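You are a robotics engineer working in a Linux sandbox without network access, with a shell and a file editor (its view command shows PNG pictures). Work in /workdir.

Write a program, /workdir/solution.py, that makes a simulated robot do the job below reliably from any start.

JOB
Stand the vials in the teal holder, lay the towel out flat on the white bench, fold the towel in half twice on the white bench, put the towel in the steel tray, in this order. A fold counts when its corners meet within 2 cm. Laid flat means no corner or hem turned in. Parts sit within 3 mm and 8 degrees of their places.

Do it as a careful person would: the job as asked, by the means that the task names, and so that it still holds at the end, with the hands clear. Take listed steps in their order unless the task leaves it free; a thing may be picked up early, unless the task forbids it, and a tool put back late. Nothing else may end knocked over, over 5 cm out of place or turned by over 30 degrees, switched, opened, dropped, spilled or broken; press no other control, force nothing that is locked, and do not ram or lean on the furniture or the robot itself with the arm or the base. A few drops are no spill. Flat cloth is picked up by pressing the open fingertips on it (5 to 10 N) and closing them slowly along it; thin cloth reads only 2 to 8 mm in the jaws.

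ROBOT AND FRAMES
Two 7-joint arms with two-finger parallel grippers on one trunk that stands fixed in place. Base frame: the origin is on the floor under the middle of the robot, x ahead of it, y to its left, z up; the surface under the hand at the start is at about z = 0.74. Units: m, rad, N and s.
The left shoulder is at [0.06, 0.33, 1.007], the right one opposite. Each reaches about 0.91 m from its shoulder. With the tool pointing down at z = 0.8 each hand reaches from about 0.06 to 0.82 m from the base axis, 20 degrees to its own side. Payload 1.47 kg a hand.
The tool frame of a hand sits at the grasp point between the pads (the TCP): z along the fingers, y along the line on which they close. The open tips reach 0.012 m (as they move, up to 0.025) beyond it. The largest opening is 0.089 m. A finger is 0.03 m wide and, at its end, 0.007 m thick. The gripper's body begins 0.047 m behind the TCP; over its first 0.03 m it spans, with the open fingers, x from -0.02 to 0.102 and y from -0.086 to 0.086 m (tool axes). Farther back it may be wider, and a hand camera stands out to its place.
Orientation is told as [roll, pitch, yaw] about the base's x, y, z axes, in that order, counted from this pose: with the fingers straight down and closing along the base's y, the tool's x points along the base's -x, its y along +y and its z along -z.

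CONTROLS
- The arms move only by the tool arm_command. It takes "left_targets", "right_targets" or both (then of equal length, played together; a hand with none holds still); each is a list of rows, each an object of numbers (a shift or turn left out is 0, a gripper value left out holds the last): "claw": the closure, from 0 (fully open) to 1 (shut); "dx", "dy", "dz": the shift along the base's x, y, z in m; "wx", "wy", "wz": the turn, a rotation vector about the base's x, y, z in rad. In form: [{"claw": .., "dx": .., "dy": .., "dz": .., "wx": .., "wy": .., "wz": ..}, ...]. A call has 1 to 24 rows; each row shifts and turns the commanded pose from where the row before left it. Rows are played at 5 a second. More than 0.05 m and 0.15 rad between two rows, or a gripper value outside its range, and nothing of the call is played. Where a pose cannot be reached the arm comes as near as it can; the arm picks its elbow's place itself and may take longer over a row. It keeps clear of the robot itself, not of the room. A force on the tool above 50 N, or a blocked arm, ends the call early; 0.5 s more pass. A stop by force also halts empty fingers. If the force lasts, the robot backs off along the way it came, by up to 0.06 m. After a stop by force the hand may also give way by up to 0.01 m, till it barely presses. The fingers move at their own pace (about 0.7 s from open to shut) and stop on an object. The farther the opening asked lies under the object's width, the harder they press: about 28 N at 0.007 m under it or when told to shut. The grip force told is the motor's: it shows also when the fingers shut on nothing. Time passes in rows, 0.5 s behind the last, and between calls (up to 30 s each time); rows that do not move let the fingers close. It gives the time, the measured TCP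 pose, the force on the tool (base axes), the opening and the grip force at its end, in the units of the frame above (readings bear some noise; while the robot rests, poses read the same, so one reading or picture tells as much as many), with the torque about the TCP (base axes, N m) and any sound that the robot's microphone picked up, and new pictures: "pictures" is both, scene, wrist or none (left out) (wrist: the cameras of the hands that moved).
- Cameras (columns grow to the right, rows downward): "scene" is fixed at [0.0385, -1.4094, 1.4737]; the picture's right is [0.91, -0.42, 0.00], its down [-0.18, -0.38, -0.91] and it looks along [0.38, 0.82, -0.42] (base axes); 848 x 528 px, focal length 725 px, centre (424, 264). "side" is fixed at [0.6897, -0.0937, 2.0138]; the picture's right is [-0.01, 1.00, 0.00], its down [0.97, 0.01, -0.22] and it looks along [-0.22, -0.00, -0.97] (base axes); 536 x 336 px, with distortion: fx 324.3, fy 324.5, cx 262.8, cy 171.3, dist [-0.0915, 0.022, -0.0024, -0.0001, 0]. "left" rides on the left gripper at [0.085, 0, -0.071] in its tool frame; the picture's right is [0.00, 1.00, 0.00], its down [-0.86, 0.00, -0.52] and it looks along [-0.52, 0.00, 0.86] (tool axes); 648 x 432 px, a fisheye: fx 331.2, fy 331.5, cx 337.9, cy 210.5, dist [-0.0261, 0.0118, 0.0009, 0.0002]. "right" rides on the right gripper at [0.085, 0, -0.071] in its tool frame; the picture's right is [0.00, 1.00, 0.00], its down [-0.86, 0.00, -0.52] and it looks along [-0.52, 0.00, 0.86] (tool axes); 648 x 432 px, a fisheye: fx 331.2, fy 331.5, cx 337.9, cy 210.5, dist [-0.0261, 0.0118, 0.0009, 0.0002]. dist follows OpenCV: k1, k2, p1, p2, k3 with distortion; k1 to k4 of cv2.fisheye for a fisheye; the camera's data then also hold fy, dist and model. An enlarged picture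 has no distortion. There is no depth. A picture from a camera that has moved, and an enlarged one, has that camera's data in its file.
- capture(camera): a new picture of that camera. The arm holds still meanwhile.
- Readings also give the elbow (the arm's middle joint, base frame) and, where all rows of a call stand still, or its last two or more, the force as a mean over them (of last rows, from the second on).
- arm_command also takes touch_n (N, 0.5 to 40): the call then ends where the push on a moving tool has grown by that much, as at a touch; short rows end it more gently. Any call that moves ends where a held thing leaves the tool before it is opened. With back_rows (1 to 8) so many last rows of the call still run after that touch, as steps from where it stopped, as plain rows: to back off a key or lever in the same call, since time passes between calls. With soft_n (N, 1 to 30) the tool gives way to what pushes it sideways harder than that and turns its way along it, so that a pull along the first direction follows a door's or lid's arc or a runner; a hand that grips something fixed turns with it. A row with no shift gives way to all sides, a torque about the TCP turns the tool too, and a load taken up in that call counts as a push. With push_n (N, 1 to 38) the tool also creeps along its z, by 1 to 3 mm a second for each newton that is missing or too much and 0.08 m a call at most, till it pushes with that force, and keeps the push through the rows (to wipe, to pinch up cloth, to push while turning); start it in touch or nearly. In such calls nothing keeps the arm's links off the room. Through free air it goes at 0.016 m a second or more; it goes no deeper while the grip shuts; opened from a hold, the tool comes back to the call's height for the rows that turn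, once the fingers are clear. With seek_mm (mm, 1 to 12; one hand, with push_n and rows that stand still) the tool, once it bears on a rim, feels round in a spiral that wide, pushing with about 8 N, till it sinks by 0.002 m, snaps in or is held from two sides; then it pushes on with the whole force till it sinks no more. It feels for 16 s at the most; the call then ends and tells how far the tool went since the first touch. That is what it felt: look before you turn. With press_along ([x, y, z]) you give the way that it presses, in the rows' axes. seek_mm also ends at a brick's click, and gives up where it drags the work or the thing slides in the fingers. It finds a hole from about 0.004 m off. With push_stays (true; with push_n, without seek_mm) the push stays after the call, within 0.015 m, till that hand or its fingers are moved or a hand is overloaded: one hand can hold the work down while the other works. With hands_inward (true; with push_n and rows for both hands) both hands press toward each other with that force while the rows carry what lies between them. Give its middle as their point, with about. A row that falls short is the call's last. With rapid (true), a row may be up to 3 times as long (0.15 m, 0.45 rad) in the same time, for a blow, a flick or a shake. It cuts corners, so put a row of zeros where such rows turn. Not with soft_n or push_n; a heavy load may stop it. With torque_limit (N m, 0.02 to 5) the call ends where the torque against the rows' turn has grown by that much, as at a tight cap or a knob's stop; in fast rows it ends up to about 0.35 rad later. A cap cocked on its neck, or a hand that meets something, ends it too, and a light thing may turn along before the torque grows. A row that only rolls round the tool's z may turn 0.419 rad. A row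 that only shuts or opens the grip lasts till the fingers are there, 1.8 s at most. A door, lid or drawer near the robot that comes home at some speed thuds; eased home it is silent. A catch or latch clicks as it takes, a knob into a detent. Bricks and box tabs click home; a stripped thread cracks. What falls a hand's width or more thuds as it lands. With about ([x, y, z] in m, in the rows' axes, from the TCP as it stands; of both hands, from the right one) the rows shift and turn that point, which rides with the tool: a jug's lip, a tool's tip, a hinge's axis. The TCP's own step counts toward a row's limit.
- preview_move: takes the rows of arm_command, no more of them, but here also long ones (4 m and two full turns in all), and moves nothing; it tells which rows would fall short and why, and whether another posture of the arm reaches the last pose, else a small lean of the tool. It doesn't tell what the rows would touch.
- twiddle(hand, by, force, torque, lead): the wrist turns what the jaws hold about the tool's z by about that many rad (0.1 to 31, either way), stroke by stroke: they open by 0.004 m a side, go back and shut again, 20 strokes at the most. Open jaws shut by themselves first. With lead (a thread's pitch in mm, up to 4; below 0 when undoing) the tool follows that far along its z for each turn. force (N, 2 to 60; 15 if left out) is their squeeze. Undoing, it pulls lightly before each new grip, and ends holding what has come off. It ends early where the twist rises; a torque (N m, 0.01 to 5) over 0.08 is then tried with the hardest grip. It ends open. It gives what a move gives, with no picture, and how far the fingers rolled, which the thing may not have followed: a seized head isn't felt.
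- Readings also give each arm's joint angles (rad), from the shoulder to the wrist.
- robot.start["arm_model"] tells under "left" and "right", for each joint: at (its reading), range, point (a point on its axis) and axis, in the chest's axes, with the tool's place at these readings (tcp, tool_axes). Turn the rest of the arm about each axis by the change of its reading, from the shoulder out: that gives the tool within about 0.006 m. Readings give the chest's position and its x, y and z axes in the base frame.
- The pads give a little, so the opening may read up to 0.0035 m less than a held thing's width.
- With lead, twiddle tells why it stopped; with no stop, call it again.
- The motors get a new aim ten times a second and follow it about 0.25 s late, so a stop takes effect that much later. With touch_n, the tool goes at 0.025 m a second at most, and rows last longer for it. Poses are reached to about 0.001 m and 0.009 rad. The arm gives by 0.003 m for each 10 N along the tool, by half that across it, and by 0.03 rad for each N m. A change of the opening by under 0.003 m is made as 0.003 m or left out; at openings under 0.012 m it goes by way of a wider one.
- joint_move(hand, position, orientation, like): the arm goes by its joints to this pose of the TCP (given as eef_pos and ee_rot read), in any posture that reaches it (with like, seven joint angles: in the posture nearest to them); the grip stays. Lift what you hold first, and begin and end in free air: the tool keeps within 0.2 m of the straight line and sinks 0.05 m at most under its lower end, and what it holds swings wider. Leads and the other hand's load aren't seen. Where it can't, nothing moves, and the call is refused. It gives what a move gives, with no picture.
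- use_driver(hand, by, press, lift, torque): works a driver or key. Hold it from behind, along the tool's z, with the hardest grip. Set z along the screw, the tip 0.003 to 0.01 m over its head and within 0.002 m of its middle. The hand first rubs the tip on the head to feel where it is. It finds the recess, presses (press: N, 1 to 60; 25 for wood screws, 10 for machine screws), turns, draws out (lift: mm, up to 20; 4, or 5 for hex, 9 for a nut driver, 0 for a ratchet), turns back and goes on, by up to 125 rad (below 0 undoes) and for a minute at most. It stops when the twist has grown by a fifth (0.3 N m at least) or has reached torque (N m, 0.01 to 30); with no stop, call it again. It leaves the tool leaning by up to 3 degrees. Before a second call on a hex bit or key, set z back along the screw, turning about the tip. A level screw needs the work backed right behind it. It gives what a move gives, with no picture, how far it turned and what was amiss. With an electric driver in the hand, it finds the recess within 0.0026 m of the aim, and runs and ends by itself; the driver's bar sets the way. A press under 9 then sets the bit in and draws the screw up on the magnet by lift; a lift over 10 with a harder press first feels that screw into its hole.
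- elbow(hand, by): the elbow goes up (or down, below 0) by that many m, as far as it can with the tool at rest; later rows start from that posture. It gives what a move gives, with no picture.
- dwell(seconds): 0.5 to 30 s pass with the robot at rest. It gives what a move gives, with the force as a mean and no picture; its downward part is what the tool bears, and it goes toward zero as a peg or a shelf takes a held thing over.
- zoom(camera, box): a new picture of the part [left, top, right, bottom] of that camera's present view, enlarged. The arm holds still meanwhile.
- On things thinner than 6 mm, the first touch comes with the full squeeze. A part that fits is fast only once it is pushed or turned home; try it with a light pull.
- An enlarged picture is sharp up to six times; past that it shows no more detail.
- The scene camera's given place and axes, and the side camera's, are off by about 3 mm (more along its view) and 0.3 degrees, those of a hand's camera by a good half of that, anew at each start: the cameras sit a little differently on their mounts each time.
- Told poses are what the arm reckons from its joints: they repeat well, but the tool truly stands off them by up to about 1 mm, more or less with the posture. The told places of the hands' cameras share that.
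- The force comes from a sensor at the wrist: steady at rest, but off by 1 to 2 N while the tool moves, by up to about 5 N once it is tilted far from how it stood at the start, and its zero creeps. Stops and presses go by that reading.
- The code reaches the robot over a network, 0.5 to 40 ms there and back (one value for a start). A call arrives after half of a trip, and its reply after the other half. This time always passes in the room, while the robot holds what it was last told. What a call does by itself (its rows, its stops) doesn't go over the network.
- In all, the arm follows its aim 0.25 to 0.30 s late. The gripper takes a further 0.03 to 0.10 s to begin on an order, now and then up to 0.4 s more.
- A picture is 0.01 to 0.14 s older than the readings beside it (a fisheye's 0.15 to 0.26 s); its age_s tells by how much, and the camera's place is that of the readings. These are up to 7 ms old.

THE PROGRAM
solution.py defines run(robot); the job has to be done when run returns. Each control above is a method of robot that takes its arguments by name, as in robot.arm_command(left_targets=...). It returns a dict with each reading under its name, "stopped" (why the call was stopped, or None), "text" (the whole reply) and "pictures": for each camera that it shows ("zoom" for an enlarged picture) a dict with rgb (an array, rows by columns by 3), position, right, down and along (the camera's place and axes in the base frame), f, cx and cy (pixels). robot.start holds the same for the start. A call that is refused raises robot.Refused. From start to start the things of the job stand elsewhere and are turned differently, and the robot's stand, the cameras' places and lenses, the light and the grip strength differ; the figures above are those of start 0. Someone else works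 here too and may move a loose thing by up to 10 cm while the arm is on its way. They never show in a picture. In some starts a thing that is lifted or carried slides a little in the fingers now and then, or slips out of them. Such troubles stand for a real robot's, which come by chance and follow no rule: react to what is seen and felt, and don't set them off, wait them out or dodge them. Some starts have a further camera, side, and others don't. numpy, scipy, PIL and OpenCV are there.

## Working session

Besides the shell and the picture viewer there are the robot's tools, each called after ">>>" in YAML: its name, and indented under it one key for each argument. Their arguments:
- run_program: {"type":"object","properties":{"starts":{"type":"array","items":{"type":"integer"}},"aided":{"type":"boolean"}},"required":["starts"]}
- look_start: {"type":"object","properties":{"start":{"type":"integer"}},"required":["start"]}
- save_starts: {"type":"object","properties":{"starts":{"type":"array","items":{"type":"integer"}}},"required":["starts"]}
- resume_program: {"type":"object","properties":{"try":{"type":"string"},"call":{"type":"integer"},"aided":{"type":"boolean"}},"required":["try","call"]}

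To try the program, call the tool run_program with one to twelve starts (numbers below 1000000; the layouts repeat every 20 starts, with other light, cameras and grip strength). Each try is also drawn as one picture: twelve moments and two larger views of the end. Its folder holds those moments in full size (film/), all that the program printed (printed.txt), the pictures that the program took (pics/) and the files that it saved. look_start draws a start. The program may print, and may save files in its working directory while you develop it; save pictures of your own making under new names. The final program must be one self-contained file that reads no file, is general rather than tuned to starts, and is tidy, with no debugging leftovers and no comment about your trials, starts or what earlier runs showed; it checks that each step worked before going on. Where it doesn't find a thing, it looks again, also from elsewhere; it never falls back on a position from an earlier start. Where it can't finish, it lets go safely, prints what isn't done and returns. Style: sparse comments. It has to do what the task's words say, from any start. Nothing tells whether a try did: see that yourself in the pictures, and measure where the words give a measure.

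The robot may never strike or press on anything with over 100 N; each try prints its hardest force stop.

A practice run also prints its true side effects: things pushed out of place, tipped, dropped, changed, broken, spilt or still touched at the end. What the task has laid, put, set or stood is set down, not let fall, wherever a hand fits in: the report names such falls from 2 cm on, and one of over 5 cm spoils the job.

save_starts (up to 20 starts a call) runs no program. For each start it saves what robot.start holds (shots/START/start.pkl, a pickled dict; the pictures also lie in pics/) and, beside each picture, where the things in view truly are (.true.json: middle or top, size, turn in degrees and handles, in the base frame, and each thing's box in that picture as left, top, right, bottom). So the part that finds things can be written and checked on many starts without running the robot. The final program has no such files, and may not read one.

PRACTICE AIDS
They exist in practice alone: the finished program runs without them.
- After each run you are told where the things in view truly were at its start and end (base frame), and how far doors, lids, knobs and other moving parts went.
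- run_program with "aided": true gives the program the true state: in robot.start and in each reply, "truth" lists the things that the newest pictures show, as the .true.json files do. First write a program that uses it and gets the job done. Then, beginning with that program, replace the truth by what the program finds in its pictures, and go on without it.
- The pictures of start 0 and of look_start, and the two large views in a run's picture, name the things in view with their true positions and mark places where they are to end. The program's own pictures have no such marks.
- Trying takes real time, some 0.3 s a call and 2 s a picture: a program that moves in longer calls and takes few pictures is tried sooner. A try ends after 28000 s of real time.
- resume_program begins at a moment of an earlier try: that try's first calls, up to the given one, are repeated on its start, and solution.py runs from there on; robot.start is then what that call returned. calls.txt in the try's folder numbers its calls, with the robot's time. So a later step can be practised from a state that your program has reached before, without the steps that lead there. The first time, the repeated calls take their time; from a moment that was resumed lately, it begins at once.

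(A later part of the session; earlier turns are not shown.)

```bash
cd /workdir && cat src/a_core.py
```

```text
"""Stands the vials in the holder, then spreads the towel, folds it twice and lays it in the tray."""
import itertools
from collections import namedtuple

import cv2
import numpy as np
from scipy.spatial.transform import Rotation

HANDS = ("left", "right")
SIDE = {"left": 1.0, "right": -1.0}
OTHER = {"left": "right", "right": "left"}
FINGERS_DOWN = np.diag([-1.0, 1.0, -1.0])
UP = np.array([0.0, 0.0, 1.0])
AHEAD, LEFTWARD = np.eye(2)
UPRIGHT = np.zeros(2)
FULL_OPEN = 0.089
GIVE = 0.0003
STRETCH_LIMIT = 0.632

BENCH_Z = 0.74
CLOTH_Z = BENCH_Z + 0.002
TRAVEL_Z = BENCH_Z + 0.12
LOOK_Z = BENCH_Z + 0.40
VIAL_LENGTH = 0.06
CAP_RADIUS = 0.007
CAP_TOP_Z = BENCH_Z + 0.064
CAP_GRIP = 0.018
HOLDER_TOP_Z = BENCH_Z + 0.023
HOLDER_HALF = np.array([0.066, 0.018])
HOLE_RADIUS = 0.0066
RACK_HALF = np.array([0.076, 0.018])
HOLDER_TO_TRAY = 0.143
TRAY_HALF = 0.125
TRAY_FLOOR_Z = BENCH_Z + 0.004
TRAY_RIM_Z = BENCH_Z + 0.04
TOWEL = 0.358
HANGING = TOWEL / 2 - 0.015
FOLD_SLACK = 0.011

# lean: the way the fingers point from straight down, as a level vector whose length is the angle
Pose = namedtuple("Pose", "p yaw lean width", defaults=(UPRIGHT, None))


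class Failed(Exception):
    pass


class Box(namedtuple("Box", "centre axis half")):
    """A level rectangle."""

    def local(self, xy):
        return (xy - self.centre) @ np.array([self.axis, across(self.axis)]).T

    def point(self, u, v):
        return self.centre + u * self.axis + v * across(self.axis)

    def gap(self, xy):
        return (abs(self.local(xy)) - self.half).max(-1)

    def corners(self):
        return np.array([self.point(u * self.half[0], v * self.half[1]) for u, v in ((1, 1), (-1, 1), (-1, -1), (1, -1))])


def norm(v):
    return float(np.linalg.norm(v))


def unit(v):
    return np.asarray(v, float) / max(norm(v), 1e-9)


def heading(v):
    return float(np.arctan2(v[1], v[0]))


def along(angle):
    return np.array([np.cos(angle), np.sin(angle)])


def across(v):
    return np.array([-v[1], v[0]])


def turned(v, angle):
    return np.cos(angle) * v + np.sin(angle) * across(v)


def wrap(angle, period=2 * np.pi):
    return (angle + period / 2) % period - period / 2


def at(xy, z):
    return np.array([xy[0], xy[1], z], float)


def leaning(lean):
    return Rotation.from_rotvec([lean[1], -lean[0], 0.0]).as_matrix()


def tool_axes(yaw, lean):
    return leaning(lean) @ Rotation.from_rotvec(yaw * UP).as_matrix() @ FINGERS_DOWN


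def tip_reach(width):
    """How far the fingertips stand beyond the TCP; the fingers swing on 55 mm links."""
    return np.sqrt(0.055 ** 2 - (width / 2 - 0.009) ** 2) - 0.03


def tips_at(point, yaw, lean=UPRIGHT, width=0.0):
    return Pose(point - tip_reach(width) * tool_axes(yaw, lean)[:, 2], yaw, lean, width)


def tips_over(xy, height, yaw, lean, width):
    """A pose in which the lowest edge of the fingertips is that high over the bench."""
    drop = abs(tool_axes(yaw, lean)[2, :2]) @ [0.01, width / 2 + 0.004]
    return tips_at(at(xy, BENCH_Z + height + drop), yaw, lean, width)


def shoulder(hand):
    return np.array([0.06, 0.33 * SIDE[hand], 1.007])


def azimuth(hand, p):
    return heading(p[:2] - shoulder(hand)[:2])


def wrist_turn(hand, p, yaw):
    """The last joint's angle from its stop; it is free from about 0.1 to 6.2 rad."""
    return SIDE[hand] * (yaw - azimuth(hand, p))


def within_wrist(hand, p, yaw, margin=0.3):
    return azimuth(hand, p) + SIDE[hand] * np.clip(wrist_turn(hand, p, yaw), margin, 2 * np.pi - margin)


def yaw_for(hand, p, camera_side):
    """The yaw within the wrist's range that puts the hand's camera on that side."""
    return azimuth(hand, p) + SIDE[hand] * (wrist_turn(hand, p, heading(-camera_side)) % (2 * np.pi))


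def stretch(hand, pose):
    """The distance from shoulder to wrist that a pose needs."""
    down = tool_axes(pose.yaw, pose.lean)[:, 2]
    flange = pose.p - 0.247 * down - shoulder(hand)
    axial = flange @ down
    return float(np.hypot(axial, norm(flange - axial * down) - 0.076))


def lean_to_reach(hand, tips, wanted=UPRIGHT):
    """A wanted lean, with as much outward lean added as the fingertips need to get to a point."""
    for angle in np.arange(0.0, 1.15, 0.02):
        lean = wanted + angle * along(azimuth(hand, tips))
        if stretch(hand, tips_at(tips, 0.0, lean)) < STRETCH_LIMIT:
            break
    return lean


class Arms:
    """Moves both hands through absolute poses and keeps the latest readings."""

    def __init__(self, robot):
        self.robot = robot
        self.state = robot.start
        self.aim = {hand: self.measured(hand) for hand in HANDS}

    def position(self, hand):
        return np.array(self.state[hand + "_eef_pos"], float)

    def axes(self, hand):
        return Rotation.from_euler("xyz", self.state[hand + "_ee_rot"]).as_matrix() @ FINGERS_DOWN

    def tips(self, hand):
        return self.position(hand) + tip_reach(self.width(hand)) * self.axes(hand)[:, 2]

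    def force(self, hand):
        return np.array(self.state[hand + "_force"], float)

    def width(self, hand):
        return self.state[hand + "_grip_width"]

    def joints(self, hand):
        return self.state[hand + "_joint angles"]

    def measured(self, hand):
        p, axes = self.position(hand), self.axes(hand)
        lean = unit(axes[:2, 2]) * np.arccos(np.clip(-axes[2, 2], -1, 1))
        yaw = heading(-leaning(lean).T @ axes[:, 0])
        wrist = azimuth(hand, p) + SIDE[hand] * (self.joints(hand)[6] + np.pi)
        return Pose(p - GIVE * self.force(hand)[2] * UP, wrist + wrap(yaw - wrist), lean)

    def rows(self, paths, step):
        """Cuts paths of equally many poses into rows that the hands play together."""
        rows = {hand: [] for hand in paths}
        last = {hand: self.aim[hand] for hand in paths}
        for goals in zip(*paths.values()):
            legs = [(last[hand], goal) for hand, goal in zip(paths, goals)]
            turn = 0.145 if any(norm(b.p - a.p) + norm(a.lean) + norm(b.lean) for a, b in legs) else 0.41
            need = max(max(norm(b.p - a.p) / step, (abs(b.yaw - a.yaw) + norm(b.lean - a.lean)) / turn) for a, b in legs)
            count = max(1, int(np.ceil(need - 1e-6)))
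            for hand, (a, b) in zip(paths, legs):
                axes = [tool_axes(a.yaw + t * (b.yaw - a.yaw), a.lean + t * (b.lean - a.lean))
                        for t in np.linspace(0, 1, count + 1)]
                for old, new in zip(axes, axes[1:]):
                    values = np.r_[(b.p - a.p) / count, Rotation.from_matrix(new @ old.T).as_rotvec()]
                    rows[hand].append(dict(zip(("dx", "dy", "dz", "wx", "wy", "wz"), map(float, values))))
                if b.width is not None:
                    rows[hand][-count]["claw"] = float(np.clip(1 - b.width / FULL_OPEN, 0, 1))
                last[hand] = b
        return rows

    def go(self, paths, step=0.045, **options):
        """Plays a pose or a list of poses for each hand; tells whether they were played to the end."""
        paths = {hand: [path] if isinstance(path, Pose) else path for hand, path in paths.items()}
        rows = self.rows(paths, step)
        for i in range(0, len(next(iter(rows.values()))), 24):
            targets = {hand + "_targets": r[i:i + 24] for hand, r in rows.items()}
            self.state = self.robot.arm_command(**targets, **options)
            cut = bool(self.state["stopped"]) or "out of reach" in self.state["text"]
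            if cut:
                break
        for hand, path in paths.items():
            lost = cut or "push_n" in options or norm(path[-1].p - self.position(hand)) > 0.012
            self.aim[hand] = self.measured(hand) if lost else path[-1]._replace(width=None)
        return not cut

    def shifted(self, hand, by=(0, 0, 0), width=None):
        return self.aim[hand]._replace(p=self.aim[hand].p + by, width=width)

    def swing(self, hand, pose):
        """Goes by the joints, to a plain posture; the shoulder joints drift against each other otherwise."""
        joints = self.joints(hand)
        like = [-SIDE[hand] * azimuth(hand, pose.p), 0.0, 0.0, joints[3], 0.0, joints[5],
                wrist_turn(hand, pose.p, pose.yaw) - np.pi]
        angles = Rotation.from_matrix(tool_axes(pose.yaw, pose.lean) @ FINGERS_DOWN).as_euler("xyz")
        try:
            self.state = self.robot.joint_move(hand=hand, position=pose.p.tolist(), orientation=angles.tolist(),
                                               like=[float(q) for q in like])
        except self.robot.Refused:
            return
        self.aim[hand] = self.measured(hand)

    def rise(self, z, hands=HANDS):
        low = [hand for hand in hands if self.aim[hand].p[2] < z - 0.01]
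        if low:
            self.go({hand: self.shifted(hand, (z - self.aim[hand].p[2]) * UP) for hand in low})

    def roll(self, yaws):
        """Makes the larger part of a long turn on the spot, where the wrist is quickest."""
        paths = {}
        for hand, yaw in yaws.items():
            aim = self.aim[hand]._replace(lean=UPRIGHT)
            yaw = within_wrist(hand, aim.p, yaw, 0.7)
            if abs(yaw - aim.yaw) > 1.2:
                paths[hand] = [aim, aim._replace(yaw=yaw)]
        if paths:
            self.go(paths)

    def park(self, poses):
        """Takes empty hands up to poses high over the bench and well apart."""
        self.rise(TRAVEL_Z, list(poses))
        far = {hand: pose for hand, pose in poses.items() if abs(pose.yaw - self.aim[hand].yaw) > 2.0}
        if far:
            self.go({hand: pose._replace(lean=UPRIGHT, yaw=self.aim[hand].yaw + azimuth(hand, pose.p) - azimuth(hand, self.aim[hand].p))
                     if hand in far else pose for hand, pose in poses.items()})
            self.roll({hand: pose.yaw for hand, pose in far.items()})
        self.go({hand: [pose, pose] for hand, pose in poses.items()})
        for hand, pose in poses.items():
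            if abs(self.joints(hand)[2]) > 0.9 or norm(self.aim[hand].p - pose.p) > 0.02:
                self.swing(hand, pose)

    def sync(self, hands=HANDS):
        """Reckons the next move from where the hands are, not from where they were sent."""
        for hand in hands:
            self.aim[hand] = self.measured(hand)

    def look(self, camera):
        return View(self.robot.capture(camera=camera)["pictures"][camera])

    def zoom(self, camera, box):
        return View(self.robot.zoom(camera=camera, box=[int(v) for v in box])["pictures"]["zoom"])
```

```bash
cd /workdir && cat src/f_towel.py
```

```text
# width: the jaws' opening; bite: from the edge that they close across to the inner finger; tilt: lowers the
# outer finger to the bench; inset: from the outline to the middle of the fingers; most: the widest good hold
Pinch = namedtuple("Pinch", "width bite tilt inset press most")
TIP = Pinch(0.038, None, 0.0, 0.018, 6.5, 0.012)
TUFT = Pinch(0.032, None, 0.0, 0.03, 6.5, 0.012)
HEM = Pinch(0.03, 0.034, 0.0, 0.013, 8.0, 0.012)
RIDGE = Pinch(0.04, None, 0.0, 0.013, 8.0, 0.0075)
DOUBLE_RIDGE = Pinch(0.046, None, 0.0, 0.016, 10.0, 0.0075)
CREASE = Pinch(0.034, 0.021, 0.14, 0.016, 7.0, 0.009)
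Grip = namedtuple("Grip", "point out outer pinch")
Grip.__doc__ = "The jaws close along out, near a point of the outline that faces outer."


def between_fingers(grip):
    pinch = grip.pinch
    return grip.point - pinch.inset * grip.outer + (pinch.width / 2 - pinch.bite if pinch.bite else 0) * grip.out


def line_grips(ends, out, pinch):
    """Grips for the two ends of a line, given by hand."""
    axis = unit(ends["left"] - ends["right"])
    out = across(axis) * np.sign(across(axis) @ out)
    return {hand: Grip(ends[hand], out, SIDE[hand] * axis, pinch) for hand in HANDS}


def corner_grip(corner, pinch):
    return Grip(corner.p, across(corner.out), corner.out, pinch)


def by_hand(pair, key=lambda p: p[1]):
    return dict(zip(HANDS, sorted(pair, key=key, reverse=True)))


class Hold:
    """Poses for two hands that hold the towel between them and turn it till they stand on an axis."""

    def __init__(self, arms, axis):
        left, right = (arms.tips(hand)[:2] for hand in HANDS)
        self.middle, self.apart, self.heading = (left + right) / 2, norm(left - right), heading(left - right)
        self.turn = wrap(heading(axis) - self.heading)
        self.yaws = {hand: arms.aim[hand].yaw for hand in HANDS}

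    def poses(self, xy, z, share=1.0, lean=UPRIGHT):
        poses = {}
        for hand in HANDS:
            point = at(xy + SIDE[hand] * self.apart / 2 * along(self.heading + share * self.turn), z)
            yaw = within_wrist(hand, point, self.yaws[hand] + share * self.turn)
            poses[hand] = tips_at(point, yaw, lean_to_reach(hand, point, lean))
        return poses

    def trailing(self, tail, way, z, lean):
        """Lays half a towel's length down along a way so that it ends at tail; every layer is dragged all the while."""
        knots = ((-0.035, HANGING + 0.012), (-0.028, HANGING), (0.015, HANGING - 0.012), (0.07, HANGING - 0.042),
                 (0.13, 0.06), (HANGING - 0.012, 0.016), (HANGING, 0.009))
        return [self.poses(tail + shift * way, z + height, lean=-lean * way * (1 - height / knots[0][1]))
                for shift, height in knots]


class Fingers:
    """Pinches cloth up and lets it go."""

    def __init__(self, arms):
        self.arms = arms

    def holding(self):
        return [hand for hand in HANDS if 0.0009 < self.arms.width(hand) < TIP.most]

    def choose_yaws(self, grips, axis):
        """Yaws that keep the cameras out of the other hand's way and the wrists in range, also once on the axis."""
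        points = np.array([grip.point for grip in grips.values()])
        turn = wrap(heading(axis) - heading(points[0] - points[1])) if len(points) == 2 else 0.0

        def cost(yaws):
            total, bodies = 0.0, []
            for (hand, grip), yaw in zip(grips.items(), yaws):
                later = points.mean(0) + turned(grip.point - points.mean(0), turn)
                total += abs(yaw - self.arms.aim[hand].yaw) + 20 * (abs(wrist_turn(hand, grip.point, yaw) - np.pi) > 2.8)
                total += 10 * (abs(wrist_turn(hand, later, yaw + turn) - np.pi) > 2.6)
                bodies.append(between_fingers(grip) - np.linspace(0, 0.06, 4)[:, None] * along(yaw))
            if len(bodies) == 2:
                total += 1000 * max(0.0, 0.115 - np.linalg.norm(bodies[0][:, None] - bodies[1], axis=2).min())
            return total

        options = [[yaw_for(hand, grip.point, s * grip.outer) for s in (1, -1)] for hand, grip in grips.items()]
        return dict(zip(grips, min(itertools.product(*options), key=cost)))

    @staticmethod
    def over(hand, grip, yaw, height):
        point = between_fingers(grip)
        outward = grip.outer * np.sign(grip.outer @ along(azimuth(hand, point)))
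        for angle in np.arange(0.0, 0.4, 0.02):
            lean = angle * outward - grip.pinch.tilt * grip.out
            if stretch(hand, tips_at(at(point, BENCH_Z), yaw, lean)) < STRETCH_LIMIT:
                break
        return tips_over(point, height, yaw, lean, grip.pinch.width)

    def refined(self, hand, grip):
        view = self.arms.look(hand)
        if grip.pinch in (TIP, TUFT):
            point = find_tip(view, grip.point, grip.outer)
        elif grip.pinch.bite:
            point = find_corner(view, grip.point, grip.out, grip.outer)
        else:
            point = find_middle(view, grip.point, grip.outer)
        print('take', hand, grip.point, point, round(self.arms.aim[hand].yaw, 2), self.arms.aim[hand].lean)
        return None if point is None else grip._replace(point=point)

    def press(self, forces):
        arms = self.arms
        for _ in range(4):
            excess = {hand: arms.force(hand)[2] - force for hand, force in forces.items()}
            if max(map(abs, excess.values())) < 1.5:
                break
            arms.go({hand: arms.shifted(hand, excess[hand] * 0.0005 * UP) for hand in forces})

    def stroke(self, ends):
        """Draws the slack out between two opposite corners, then brushes each outward while the other hand holds on."""
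        arms, axis = self.arms, unit(ends["left"] - ends["right"])
        pull = max(0.0, 1.39 * TOWEL - norm(ends["left"] - ends["right"])) / 2

        def landing(hand):
            start, end = ends[hand] - SIDE[hand] * 0.07 * axis, at(ends[hand], BENCH_Z)
            yaw = within_wrist(hand, end, arms.aim[hand].yaw)
            return [tips_over(start, h, yaw, lean_to_reach(hand, end), 0.0) for h in (0.1, 0.03, 0.01, 0.004, 0.0005)]

        def outward(hand, *steps):
            return [arms.shifted(hand, at(SIDE[hand] * shift * axis, z)) for shift, z in steps]

        if not arms.go({hand: landing(hand) for hand in HANDS}):
            return
        self.press(dict.fromkeys(HANDS, 4.0))
        arms.go({hand: outward(hand, (pull, 0.0)) for hand in HANDS}, 0.008)
        for hand in HANDS:
            back = [(0.0, 0.03), (0.0, 0.005), (0.0, 0.0)] if hand == HANDS[0] else []
            arms.go({hand: outward(hand, (0.0, 0.0025), (0.062, 0.0025), (0.066, 0.03), *back)}, 0.012)

    def take(self, grips, axis=LEFTWARD):
        """Pinches the towel after a close look and lifts it a little; lays it back unless all hands hold."""
        arms = self.arms
        yaws = self.choose_yaws(grips, axis)

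        def descend(heights):
            return arms.go({hand: [self.over(hand, grip, yaws[hand], h) for h in heights] for hand, grip in grips.items()})

        arms.roll(yaws)
        if not descend((0.14, 0.085, 0.085)):
            return False
        grips = {hand: self.refined(hand, grip) for hand, grip in grips.items()}
        arms.sync(grips)
        if not all(grips.values()) or not descend((0.05, 0.02, 0.009, 0.004, -0.0007)):
            return False
        self.press({hand: grip.pinch.press for hand, grip in grips.items()})
        for share in (0.62, 0.32, 0.0, 0.0):
            if arms.go({hand: arms.shifted(hand, width=share * grip.pinch.width) for hand, grip in grips.items()}) and not share:
                break
        peek(self, 'closed')
        arms.sync(grips)
        arms.go({hand: arms.shifted(hand, 0.03 * UP) for hand in grips}, step=0.01)
        peek(self, 'lifted'); print('widths', [arms.width(h) for h in grips])
        if all(hand in self.holding() and arms.width(hand) < grip.pinch.most for hand, grip in grips.items()):
            return True
        arms.go({hand: arms.shifted(hand, (BENCH_Z + 0.01 - arms.tips(hand)[2]) * UP) for hand in grips})
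        self.let_go(grips, 0.04)
        return False

    def draw_taut(self, hold, xy, z, apart):
        hold.apart = max(hold.apart, apart)
        self.arms.go(hold.poses(xy, z), step=0.003, touch_n=2.5)
        hold.apart = norm(self.arms.tips("left") - self.arms.tips("right")) - 0.001
        print('apart', hold.apart, self.arms.force('left'), self.arms.force('right'), self.arms.width('left'), self.arms.width('right'))
        peek(self, 'hang')
        return len(self.holding()) == 2

    def carry(self, steps, step):
        """Plays poses for both hands; tells whether both still hold the towel at the last of them."""
        for _ in range(3):
            if self.arms.go({hand: [poses[hand] for poses in steps] for hand in HANDS}, step) or len(self.holding()) < 2:
                break
            offsets = [norm(poses["left"].p - self.arms.position("left")) for poses in steps]
            steps = steps[min(np.argmin(offsets) + 1, len(steps) - 1):]
        return len(self.holding()) == 2 and all(norm(steps[-1][hand].p - self.arms.position(hand)) < 0.015 for hand in HANDS)

    def let_go(self, hands, width):
        arms = self.arms
        peek(self, 'release')
        arms.go({hand: [arms.shifted(hand, width=width)] + [arms.shifted(hand, z * UP) for z in (0.0, 0.008, 0.02, 0.11)]
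                 for hand in hands})


class Towel:
    """Spreads the towel, folds it twice and lays it in the tray; begins anew if a step spoils it."""

    def __init__(self, arms, bench):
        self.arms, self.bench, self.fingers = arms, bench, Fingers(arms)
        self.clutter = find_clutter(bench.views)
        self.cloth = find_towel(bench.views)
        self.shunned = []
        self.held_hem = AHEAD
        self.steps_done = 0

    def run(self):
        self.look()
        for attempt in range(4):
            if attempt:
                self.steps_done = 0
                self.shake_out()
            for step in (self.spread, self.fold_once, self.fold_again, self.stow):
                print('==', step.__name__)
                if not step():
                    break
                self.steps_done += 1
            else:
                return
            if ONCE: break
        raise Failed("the towel did not come to lie as it should")

    def look(self, near=None, z=CLOTH_Z):
        if near is None:
            near = self.cloth.box.centre if self.cloth else np.array([0.5, 0.0])
        for shift in (0.0, 0.0, 0.25, -0.25):
            poses = {}
            for hand in HANDS:
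                side = SIDE[hand] * LEFTWARD
                offset = np.array([max(near[0], 0.36), np.clip(near[1] + shift, -0.3, 0.3)]) + 0.15 * side - shoulder(hand)[:2]
                p = at(shoulder(hand)[:2] + min(norm(offset), 0.56) * unit(offset), LOOK_Z)
                poses[hand] = Pose(p, yaw_for(hand, p, side), UPRIGHT, 0.016)
            self.arms.park(poses)
            views = [self.arms.look(hand) for hand in HANDS]
            self.bench.note_holder(views)
            self.cloth = c = find_towel(views, z)
            if c: print('cloth share %.3f whole %d ragged %.3f' % (c.share, c.whole, c.ragged), 'sides', c.sides.round(3), 'missing', c.missing.round(3), 'quad', c.quad.round(3).tolist())
            note(self)
            if self.cloth and self.cloth.whole:
                return
            if self.cloth:
                near = self.cloth.box.centre
        if not self.cloth:
            raise Failed("the towel is nowhere to be seen")

    def clearance(self):
        """For each point of the plan, half the side of the largest free square round it."""
        blocked = self.clutter.copy()
        for box in filter(None, (self.bench.tray, self.bench.holder, self.bench.rack)):
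            blocked |= box.gap(PLAN) < 0
        return cv2.distanceTransform(np.uint8(~blocked), cv2.DIST_C, 3) * CELL

    def free_spot(self):
        score = 4 * np.minimum(self.clearance() - TOWEL / 2, 0.045) - np.linalg.norm(PLAN - [0.5, 0.0], axis=2)
        return PLAN.reshape(-1, 2)[score.argmax()]

    def gap(self, xy):
        """How far a point is from the rims of the tray, the holder and the rack."""
        return min(abs(box.gap(xy)) for box in filter(None, (self.bench.tray, self.bench.holder, self.bench.rack)))

    def free_corners(self):
        """The outline's corners that fingers can get down to."""
        return [c for c in self.cloth.corners() if self.gap(c.p - 0.02 * c.out) > 0.03]

    def spread(self):
        vain = 0
        for _ in range(CYCLES):
            share, grips = self.cloth.share, self.choose_grips(vain == 2)
            if grips and vain < 3:
                self.hang_and_lay(grips)
                vain = vain + 1 if self.cloth.share < min(share + 0.1, 0.8) else 0
            else:
                self.shake_out()
                vain = 0
            if self.smooth():
                return True
        return self.cloth.share > 0.93

    def smooth(self):
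        """Strokes an open towel along the diagonals that are short or have a blunt end; tells whether it lies flat."""
        for side in (1, -1, 1, -1):
            cloth = self.cloth
            if cloth.misfit(TOWEL, TOWEL) > 0.06:
                return False
            i = np.argmax(cloth.quad @ [side, 1]) % 2
            ends = cloth.quad[i::2]
            if (cloth.missing[i::2].max() > 0.008 or norm(ends[0] - ends[1]) < 1.365 * TOWEL) and all(self.gap(p) > 0.018 for p in ends):
                print('NOTE stroke')
                self.fingers.stroke(by_hand(ends))
                self.look()
        return self.cloth.misfit(TOWEL, TOWEL) < 0.02 and self.cloth.missing.max() < 0.0105 and self.cloth.share > 0.945

    def choose_grips(self, by_tips):
        """Two points of the outline that are likely to be corners of the towel, best the ends of one hem."""
        def is_hem(a, b):
            v = Box(a.p, unit(b.p - a.p), None).local(self.cloth.outline)[:, 1]
            return abs(norm(a.p - b.p) - TOWEL + 0.015) < 0.03 and min(v.max(), -v.min()) < 0.025

        def merit(pair):
            a, b = pair.values()
            blunt = sum(max(0.0, c.angle - 1.7) for c in (a, b))
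            shunned = sum(nearest(self.shunned, c.p, 0.05) is not None for c in (a, b))
            far = sum(max(0.0, norm(c.p - shoulder(hand)[:2]) - 0.71) for hand, c in pair.items())
            abreast = abs(unit(a.p - b.p)[1])
            return 1.5 * is_hem(a, b) + 4 * min(norm(a.p - b.p), 0.3) - 2 * blunt - 0.3 * shunned - 15 * far + abreast

        print('corners', [(c.p.round(3).tolist(), round(c.angle, 2)) for c in self.cloth.corners()])
        pairs = [by_hand(pair, lambda c: c.p[1]) for pair in itertools.combinations(self.free_corners(), 2)
                 if norm(pair[0].p - pair[1].p) > 0.2]
        if not pairs:
            return None
        best = max(pairs, key=merit)
        self.hem = is_hem(*best.values())
        print('pair', [c.p for c in best.values()], self.hem)
        grips = {hand: corner_grip(corner, TIP) for hand, corner in best.items()}
        if self.hem and not by_tips:
            hem = line_grips({h: c.p for h, c in best.items()}, best['left'].p - self.cloth.outline.mean(0), HEM)
            grips.update({h: hem[h] for h in HANDS if 1.3 < best[h].angle < 1.85})
        return grips

    def hang_and_lay(self, grips):
        """Hangs the towel between the hands, draws it taut and trails it out on the bench."""
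        arms, fingers, spot = self.arms, self.fingers, self.free_spot()
        print('spot', spot)
        self.shunned = [grip.point for grip in grips.values()]
        if not fingers.take(grips):
            return self.look()
        hold = Hold(arms, LEFTWARD)
        way = AHEAD
        if self.hem:
            way = AHEAD * np.sign((self.cloth.outline.mean(0) - hold.middle) @ across(along(hold.heading)))
        length = TOWEL - 0.02
        top, start = BENCH_Z + length + 0.025, spot - (TOWEL / 2 + 0.03) * way
        up = [hold.poses(hold.middle, BENCH_Z + 0.06, 0.0), hold.poses((hold.middle + spot) / 2, BENCH_Z + 0.24, 0.5),
              hold.poses(spot - 0.05 * AHEAD, top)]
        if fingers.carry(up, 0.035) and fingers.draw_taut(hold, spot - 0.05 * AHEAD, top, TOWEL - 0.022 if self.hem else 0.43):
            end = spot + (TOWEL / 2 - 0.02) * way if hold.apart < TOWEL else self.room_for(spot + 0.13 * way, hold.apart)
            knots = ((0.0, top - BENCH_Z), (0.4, 0.2), (0.8, 0.05), (0.93, 0.018), (1.0, 0.006))
            if fingers.carry([hold.poses(start + t * (end - start), BENCH_Z + height) for t, height in knots], 0.03):
                self.shunned = [arms.tips(hand)[:2] for hand in HANDS]
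                self.held_hem = way
                fingers.let_go(HANDS, 0.045)
        self.put_down()
        self.look(spot)

    def room_for(self, middle, apart):
        """Shifts a place for both hands sideways till each has room."""
        room = self.clearance()
        shifts = np.linspace(-0.1, 0.1, 21)[:, None] * LEFTWARD
        gaps = np.minimum(*(on_plan(room, middle + shifts + s * apart / 2 * LEFTWARD) for s in (1, -1)))
        return middle + shifts[np.argmax(np.minimum(gaps, 0.08) - 0.1 * abs(shifts[:, 1]))]

    def shake_out(self):
        """Lifts the towel by a tuft of its top layer, so that it falls open and shows other corners."""
        corners = sorted(self.free_corners(), key=lambda c: (nearest(self.shunned, c.p, 0.05) is not None, -c.p[0]))
        if not corners:
            raise Failed("the towel offers no hold")
        hand = min(HANDS, key=lambda h: norm(corners[0].p - shoulder(h)[:2]))
        self.shunned.append(corners[0].p)
        self.bench.stand_aside(OTHER[hand])
        self.fingers.take({hand: corner_grip(corners[0], TUFT)})
        self.put_down()
        self.look()

    def put_down(self):
        """If a hand still holds the towel, trails it across the free spot and lets go."""
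        arms, spot = self.arms, self.free_spot()
        if not self.fingers.holding():
            return
        hand = self.fingers.holding()[-1]
        arms.go({OTHER[hand]: arms.shifted(OTHER[hand], width=0.04)})
        self.bench.stand_aside(OTHER[hand])
        way, first = unit([1.0, SIDE[hand]]), arms.tips(hand)
        points = [at(first + 0.3 * (at(spot, 0) - first), BENCH_Z + 0.4)]
        points += [at(spot + shift * way, BENCH_Z + height) for shift, height in ((-0.05, 0.52), (-0.2, 0.48), (0.16, 0.06), (0.21, 0.012))]
        for point in points:
            arms.go({hand: tips_at(point, within_wrist(hand, point, arms.aim[hand].yaw), lean_to_reach(hand, point))}, 0.035)
        self.fingers.let_go([hand], 0.045)
        self.cloth = None

    def pinch_up(self, size, grips, axis=LEFTWARD):
        """Takes the towel by these grips while it is a rectangle of about that size."""
        for _ in range(4):
            if self.cloth.misfit(*size) > 0.035:
                break
            if self.fingers.take(grips(), axis):
                return True
            self.look()
        return False

    def fold(self, size, pinch, axis, way, wrinkled=UPRIGHT):
        """Lifts the towel by its middle line, so that the halves hang together, turns that line to an axis and lays it down."""
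        def middle(a, b):
            return (a + b) / 2 + 0.3 * max(0.0, TOWEL - norm(a - b)) * wrinkled

        def grips():
            return line_grips({hand: middle(*self.cloth.edge(SIDE[hand] * LEFTWARD)) for hand in HANDS}, AHEAD, pinch)

        if not self.pinch_up(size, grips, axis):
            return False
        hold, spot, top = Hold(self.arms, axis), self.free_spot(), BENCH_Z + HANGING + 0.03
        up = [hold.poses(hold.middle + t * (spot - hold.middle), top, t) for t in np.linspace(0, 1, 7)]
        if self.fingers.carry(up, 0.02) and self.fingers.draw_taut(hold, spot, top, size[1] - 2 * pinch.inset):
            if self.fingers.carry(hold.trailing(spot - TOWEL / 4 * way, way, BENCH_Z, 0.45), 0.015):
                self.fingers.let_go(HANDS, 0.018)
        self.put_down()
        self.look(spot)
        peek(self, 'lying')
        return self.cloth.misfit(size[0] / 2, size[1]) < FOLD_SLACK

    def fold_once(self):
        """A hem that was held keeps a curl and would tuck under if it led, so it is made to trail."""
        side = 1.0 if self.free_spot()[1] > -0.02 else -1.0
        return self.fold((TOWEL, TOWEL), RIDGE, side * AHEAD, side * across(self.held_hem), self.held_hem)

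    def fold_again(self):
        return self.fold((TOWEL, TOWEL / 2), DOUBLE_RIDGE, LEFTWARD, -AHEAD)

    def stow(self):
        """Carries the towel by the ends of its last crease and trails it into the tray."""
        arms, bench, fingers = self.arms, self.bench, self.fingers
        size, top = (TOWEL / 2, TOWEL / 2), TRAY_RIM_Z + HANGING + 0.035
        if not self.pinch_up(size, lambda: line_grips(by_hand(self.cloth.edge(-AHEAD)), -AHEAD, CREASE)):
            return False
        hold = Hold(arms, LEFTWARD)
        steps = [hold.poses(hold.middle + 0.02 * AHEAD, BENCH_Z + 0.09, 0.0), hold.poses(hold.middle + 0.08 * AHEAD, top, 0.0)]
        for _ in range(3):
            tray = bench.tray
            ahead = along(wrap(heading(tray.axis), np.pi / 2))
            hold = Hold(arms, across(ahead))
            if not fingers.carry(steps + [hold.poses((hold.middle + tray.centre) / 2, top, 0.5), hold.poses(tray.centre, top)], 0.025):
                break
            peek(self, 'hang')
            print('tray seen', bench.note_holder([arms.look("right")]), tray.centre, bench.tray.centre)
            steps = []
            if norm(bench.tray.centre - tray.centre) < 0.012:
                if fingers.carry(hold.trailing(tray.centre + (TOWEL / 4 - 0.008) * ahead, -ahead, TRAY_FLOOR_Z, 0.25), 0.015):
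                    fingers.let_go(HANDS, 0.018)
                break
        self.put_down()
        self.look(bench.tray.centre, TRAY_FLOOR_Z + 0.004)
        peek(self, 'lying')
        return self.cloth.misfit(*size) < FOLD_SLACK and bench.tray.gap(self.cloth.quad).max() < 0
```

```bash
cd /workdir && cat src/b_view.py src/c_find.py
```

```text
class View:
    """A picture with its camera model and its pixels sorted by colour."""

    def __init__(self, picture):
        self.origin = np.array(picture["position"], float)
        self.axes = np.array([picture[k] for k in ("right", "down", "along")], float)
        self.focal = np.array([picture["f"], picture.get("fy", picture["f"])], float)
        self.centre = np.array([picture["cx"], picture["cy"]], float)
        self.model = picture.get("model")
        self.dist = np.array(picture.get("dist", np.zeros(5)), float)

        rgb = cv2.GaussianBlur(np.asarray(picture["rgb"], np.float32), (0, 0), 0.7)
        pixels = rgb[::4, ::4].reshape(-1, 3)
        grey = pixels[(pixels.min(1) > 0.72 * pixels.max(1)) & (pixels.min(1) > 60)]
        white = np.median(grey[grey.sum(1) >= np.median(grey.sum(1))], 0) if len(grey) > 50 else 190.0
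        rgb /= white
        r, g, b = np.log(rgb + 0.06).transpose(2, 0, 1)
        hue = np.degrees(np.arctan2(b - g, g - r))
        chroma = np.hypot(b - g, g - r)
        self.level = rgb.mean(2)
        self.green = (chroma > 0.15) & (hue > -42) & (hue < -3) & (rgb[..., 1] > 0.05)
        self.teal = (chroma > 0.2) & (hue > 1) & (hue < 30)
        self.purple = (chroma > 0.27) & (hue > 95) & (hue < 135)
        self.grey = chroma < 0.15
        black = cv2.medianBlur(np.uint8(self.grey & (self.level < 0.3)), 5) > 0
        self.clear = ~grown(shrunk(black, 4), 8)
        self.clear[int(0.92 * len(rgb)):] = False

    def project(self, points):
        c = (np.asarray(points, float) - self.origin) @ self.axes.T
        xy = c[..., :2] / np.maximum(c[..., 2:], 1e-4)
        r2 = (xy ** 2).sum(-1, keepdims=True)
        k = self.dist
        if self.model == "fisheye":
            r = np.sqrt(r2) + 1e-9
            t = np.arctan(r)
            xy = xy * t * np.polyval([k[3], k[2], k[1], k[0], 1.0], t * t) / r
        elif self.model:
            r2 = np.minimum(r2, 2.0)
            shear = 2 * (xy @ [k[3], k[2]])[..., None]
            xy = xy * (np.polyval([k[4], k[1], k[0], 1.0], r2) + shear) + r2 * [k[3], k[2]]
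        return xy * self.focal + self.centre

    def rays(self, pixels):
        xy = ((np.asarray(pixels, float) - self.centre) / self.focal).reshape(-1, 1, 2)
        if self.model == "fisheye":
            xy = cv2.fisheye.undistortPoints(xy, np.eye(3), self.dist)
        elif self.model:
            xy = cv2.undistortPoints(xy, np.eye(3), self.dist)
        rays = np.c_[xy[:, 0], np.ones(len(xy))] @ self.axes
        rays /= np.linalg.norm(rays, axis=1, keepdims=True)
        return rays.reshape(np.shape(pixels)[:-1] + (3,))

    def on_plane(self, pixels, z):
        rays = self.rays(pixels)
        return self.origin[:2] + rays[..., :2] * (z - self.origin[2]) / np.minimum(rays[..., 2:], -1e-3)

    def sample(self, image, xy, z, outside=0.0):
        """An image's values at a grid of level points."""
        points = np.concatenate([xy, np.full(xy.shape[:-1] + (1,), z)], -1)
        pixels = np.clip(self.project(points), -9, 9999).astype(np.float32)
        return cv2.remap(image.astype(np.float32), pixels, None, cv2.INTER_LINEAR, borderValue=outside)

    def outlines(self, mask, z):
        """The outlines of a mask's patches, cast on a level plane, the largest first."""
        contours = cv2.findContours(mask.astype(np.uint8), cv2.RETR_EXTERNAL, cv2.CHAIN_APPROX_NONE)[0]
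        cast = [self.on_plane(c[:, 0], z) for c in contours if len(c) > 5]
        return sorted((o for o in cast if in_work_area(o.mean(0))), key=area, reverse=True)


def grown(mask, cells):
    return cv2.dilate(np.uint8(mask), np.ones((2 * cells + 1,) * 2, np.uint8)) > 0


def shrunk(mask, cells):
    return ~grown(~mask, cells)


def in_work_area(xy):
    return 0.12 < xy[0] < 0.95 and abs(xy[1]) < 0.75


def area(outline):
    return cv2.contourArea(np.float32(outline))


def grid(centre, axis, half, cell):
    """Level points round a centre; the first index runs along the axis, the second across it."""
    u, v = (np.arange(-round(h / cell), round(h / cell) + 1) * cell for h in half)
    return centre + u[:, None, None] * axis + v[None, :, None] * across(axis)


def box_round(points):
    centre, size, angle = cv2.minAreaRect(np.float32(points))
    axis, half = along(np.radians(angle)), np.array(size) / 2
    return Box(np.array(centre), axis, half) if half[0] > half[1] else Box(np.array(centre), across(axis), half[::-1])


def nearest(points, target, within=np.inf):
    best = min(points, key=lambda p: norm(p - target), default=None)
    return best if best is not None and norm(best - target) < within else None


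def steepest(views, xy):
    return min(views, key=lambda view: norm(view.origin[:2] - xy) / (view.origin[2] - BENCH_Z))


def find_caps(view):
    """The axes of upright vials. A cap's far edge belongs to its top, its near edge to its side."""
    caps = []
    for outline in view.outlines(view.purple, CAP_TOP_Z):
        away = unit(outline.mean(0) - view.origin[:2])
        u, v = outline @ away, outline @ across(away)
        radius = np.ptp(v) / 2
        if 0.6 * CAP_RADIUS < radius < 1.5 * CAP_RADIUS and np.ptp(u) > 1.5 * radius:
            caps.append((u.max() - radius) * away + (v.min() + radius) * across(away))
    return caps


def find_holder(view):
    for outline in view.outlines(view.teal, HOLDER_TOP_Z):
        cells = grid(box_round(outline).centre, along(0.0), (0.1, 0.1), 0.001)
        solid = np.minimum(view.sample(view.teal, cells, HOLDER_TOP_Z), view.sample(view.teal, cells, BENCH_Z + 0.008)) > 0.5
        if solid.sum() > 2000:
            box = box_round(cells[solid])
            if (abs(box.half - HOLDER_HALF) < 0.009).all():
                return box._replace(half=HOLDER_HALF)
    return None


def find_holes(view, near, half=0.09, cell=0.0005):
    """The holder's empty holes: rings that are darker inside than outside all the way round."""
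    cells = grid(near, along(0.0), (half, half), cell)
    shade = np.log(view.sample(view.level, cells, HOLDER_TOP_Z) + 0.03)
    teal = view.sample(view.teal, cells, HOLDER_TOP_Z)
    offsets = grid(np.zeros(2), along(0.0), (0.012, 0.012), cell)
    radius = np.linalg.norm(offsets, axis=2)

    def ring(image, inner, outer):
        kernel = np.float32((radius >= inner) & (radius < outer))
        return cv2.filter2D(image, -1, kernel / kernel.sum())

    shade = np.maximum(shade, ring(shade, 0.008, 0.011) - 0.3)
    score = ring(shade, HOLE_RADIUS, HOLE_RADIUS + 0.002) - ring(shade, HOLE_RADIUS - 0.002, HOLE_RADIUS)
    score[(ring(teal, 0.008, 0.011) < 0.85) | (ring(teal, 0.0, HOLE_RADIUS) < 0.3)] = 0
    peaks = (score > 0.1) & (score == cv2.dilate(score, np.ones((41, 41), np.uint8)))
    return list(cells[peaks])


def find_tray(view, holder, known):
    """The tray hangs on one of the holder's long sides: the one where three rims show."""
    def rims(tray):
        contrast = []
        for out in (tray.axis, across(tray.axis), -across(tray.axis)):
            strip = grid(tray.centre + TRAY_HALF * out, out, (0.02, 0.09), 0.001)
            contrast.append(np.median(np.ptp(view.sample(view.level, strip, TRAY_RIM_Z - 0.01), axis=0)))
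        floor = grid(tray.centre, tray.axis, (0.09, 0.09), 0.01)
        return np.minimum(contrast, 0.2).sum() * view.sample(view.grey, floor, TRAY_FLOOR_Z).mean()

    sides = across(holder.axis), -across(holder.axis)
    trays = [Box(holder.centre + HOLDER_TO_TRAY * side, side, np.full(2, TRAY_HALF)) for side in sides]
    return max(trays, key=(lambda tray: tray.axis @ known.axis) if known else rims)


CELL = 0.002
PLAN = grid(np.array([0.56, 0.0]), along(0.0), (0.44, 0.72), CELL)
Corner = namedtuple("Corner", "p out angle")


def on_plan(image, xy):
    index = np.clip(np.rint((xy - PLAN[0, 0]) / CELL).astype(int), 0, np.array(image.shape) - 1)
    return image[index[..., 0], index[..., 1]]


def mosaic(views, masks, z):
    """Masks of several views on one plan of the bench, and which part of the plan was seen."""
    total = weight = 0.0
    for view, mask in zip(views, masks):
        cast = view.sample(np.dstack([mask & view.clear, view.clear]), PLAN, z)
        nearness = (((PLAN - view.origin[:2]) ** 2).sum(2) + 0.05) ** -3
        total, weight = total + nearness * cast[..., 0], weight + nearness * cast[..., 1]
    return total > 0.5 * weight, weight > 0


class Cloth:
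    """The towel's outline from above, anticlockwise."""

    def __init__(self, outline, whole):
        self.outline, self.whole = outline, whole
        self.box = box_round(outline)
        self.share = area(outline) / TOWEL ** 2
        self.quad = self.fit_quad()
        self.sides = np.linalg.norm(np.roll(self.quad, -1, 0) - self.quad, axis=1)
        self.missing = np.array([np.linalg.norm(outline - p, axis=1).min() for p in self.quad])

    def fit_quad(self):
        """The corners in which lines through the four edges meet."""
        corners, lines = self.box.corners(), []
        self.ragged = 0.0
        for a, b in zip(corners, np.roll(corners, -1, 0)):
            u, v = Box(a, unit(b - a), None).local(self.outline).T
            edge = (abs(u / norm(b - a) - 0.5) < 0.38) & (v < 0.5 * self.box.half.min())
            slope, offset = np.polyfit(u[edge], v[edge], 1) if edge.sum() > 9 else (0.0, 0.0)
            self.ragged = max(self.ragged, np.max(abs(v - slope * u - offset)[edge], initial=0.0))
            normal = across(unit(b - a)) - np.clip(slope, -0.4, 0.4) * unit(b - a)
            lines.append(np.r_[normal, normal @ a + offset])
        pairs = np.stack([np.roll(lines, 1, 0), lines], 1)
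        return np.linalg.solve(pairs[..., :2], pairs[..., 2:])[..., 0]

    def misfit(self, length, width):
        """How far the outline is from a rectangle of that size."""
        sides = min(abs(self.sides - size * 2).max() for size in ([length, width], [width, length]))
        return max(sides, self.ragged, self.missing.max() - 0.004)

    def edge(self, out):
        """The two ends of the edge that faces that way."""
        i = np.argmax((self.quad + np.roll(self.quad, -1, 0)) @ out)
        return self.quad[i], self.quad[(i + 1) % 4]

    def corners(self):
        """The outline's sharp outer points."""
        before, after = (np.roll(self.outline, k, 0) - self.outline for k in (13, -13))
        angles = (np.arctan2(before[:, 1], before[:, 0]) - np.arctan2(after[:, 1], after[:, 0])) % (2 * np.pi)
        found = []
        for i in np.argsort(angles):
            if angles[i] > 2.6:
                break
            if all(norm(self.outline[i] - c.p) > 0.035 for c in found):
                body = self.outline[np.linalg.norm(self.outline - self.outline[i], axis=1) < 0.045]
                found.append(Corner(self.outline[i], unit(self.outline[i] - body.mean(0)), angles[i]))
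        return found


def find_towel(views, z=CLOTH_Z):
    green, seen = mosaic(views, [view.green for view in views], z)
    green = cv2.medianBlur(np.uint8(shrunk(grown(green, 1), 1)), 3)
    contour = max(cv2.findContours(green, cv2.RETR_EXTERNAL, cv2.CHAIN_APPROX_NONE)[0], key=cv2.contourArea, default=None)
    if contour is None or cv2.contourArea(contour) * CELL ** 2 < 0.06 * TOWEL ** 2:
        return None
    outline = PLAN[contour[:, 0, 1], contour[:, 0, 0]]
    if cv2.contourArea(np.float32(outline), True) < 0:
        outline = outline[::-1]
    tangents = np.roll(outline, -2, 0) - np.roll(outline, 2, 0)
    outline = outline + tangents[:, ::-1] * [0.15, -0.15]
    return Cloth(outline, on_plan(shrunk(seen, 3), outline).mean() > 0.98)


def find_clutter(views):
    """Where the plan shows anything but bare bench top or towel: things, edges, the seam to the next bench."""
    def marked(view):
        level = np.uint8(np.clip(view.level * 170, 0, 255))
        marks = ~view.grey | (view.level < 0.4) | (level < 0.85 * cv2.medianBlur(level, 15))
        return grown(marks, 1) & ~grown(shrunk(view.green, 2) | ~view.clear, 16)

    clutter, seen = mosaic(views, [marked(view) for view in views], BENCH_Z)
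    return clutter | ~seen


def find_edge(view, middle, out, half_length, reach=0.035):
    """How far beyond a point the towel ends along a direction; None if its edge does not show there."""
    strip = grid(middle, out, (reach, half_length), 0.0005)
    green, clear = np.moveaxis(view.sample(np.dstack([view.green, view.clear]), strip, CLOTH_Z), 2, 0)
    balance = np.cumsum((2 * green - 1) * clear, axis=0)
    shows = (balance.max(0) > 10) & (balance.max(0) - balance[-1] > 10)
    return np.median(balance.argmax(0)[shows] + 1) * 0.0005 - reach if shows.mean() > 0.5 else None


def find_corner(view, corner, out, outer):
    """A square corner seen from close by, where the edges facing out and outer meet."""
    shifts = [find_edge(view, corner - 0.03 * b, a, 0.015) for a, b in ((out, outer), (outer, out))]
    return None if None in shifts else corner + shifts[0] * out + shifts[1] * outer


def find_middle(view, middle, outer):
    """The middle of a full-length edge seen from close by; None if the edge has moved along itself."""
    ends = [find_edge(view, middle - 0.02 * outer + TOWEL / 2 * way, way, 0.012) for way in (across(outer), -across(outer))]
    depth = find_edge(view, middle, outer, 0.03)
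    print('middle', ends, depth)
    ends = [end for end in ends if end is not None]
    if depth is None or not ends or not -0.02 < min(ends) <= max(ends) < 0.013:
        return None
    return middle + depth * outer


def find_tip(view, tip, out):
    cells = grid(tip, out, (0.03, 0.02), 0.001)
    points = cells[shrunk(view.sample(view.green, cells, CLOTH_Z + 0.003) > 0.5, 1)]
    if len(points) < 60:
        return None
    depth = (points - tip) @ out
    end = points[depth > depth.max() - 0.015].mean(0)
    return end + (depth.max() + 0.002 - (end - tip) @ out) * out if depth.max() < 0.025 else None
```

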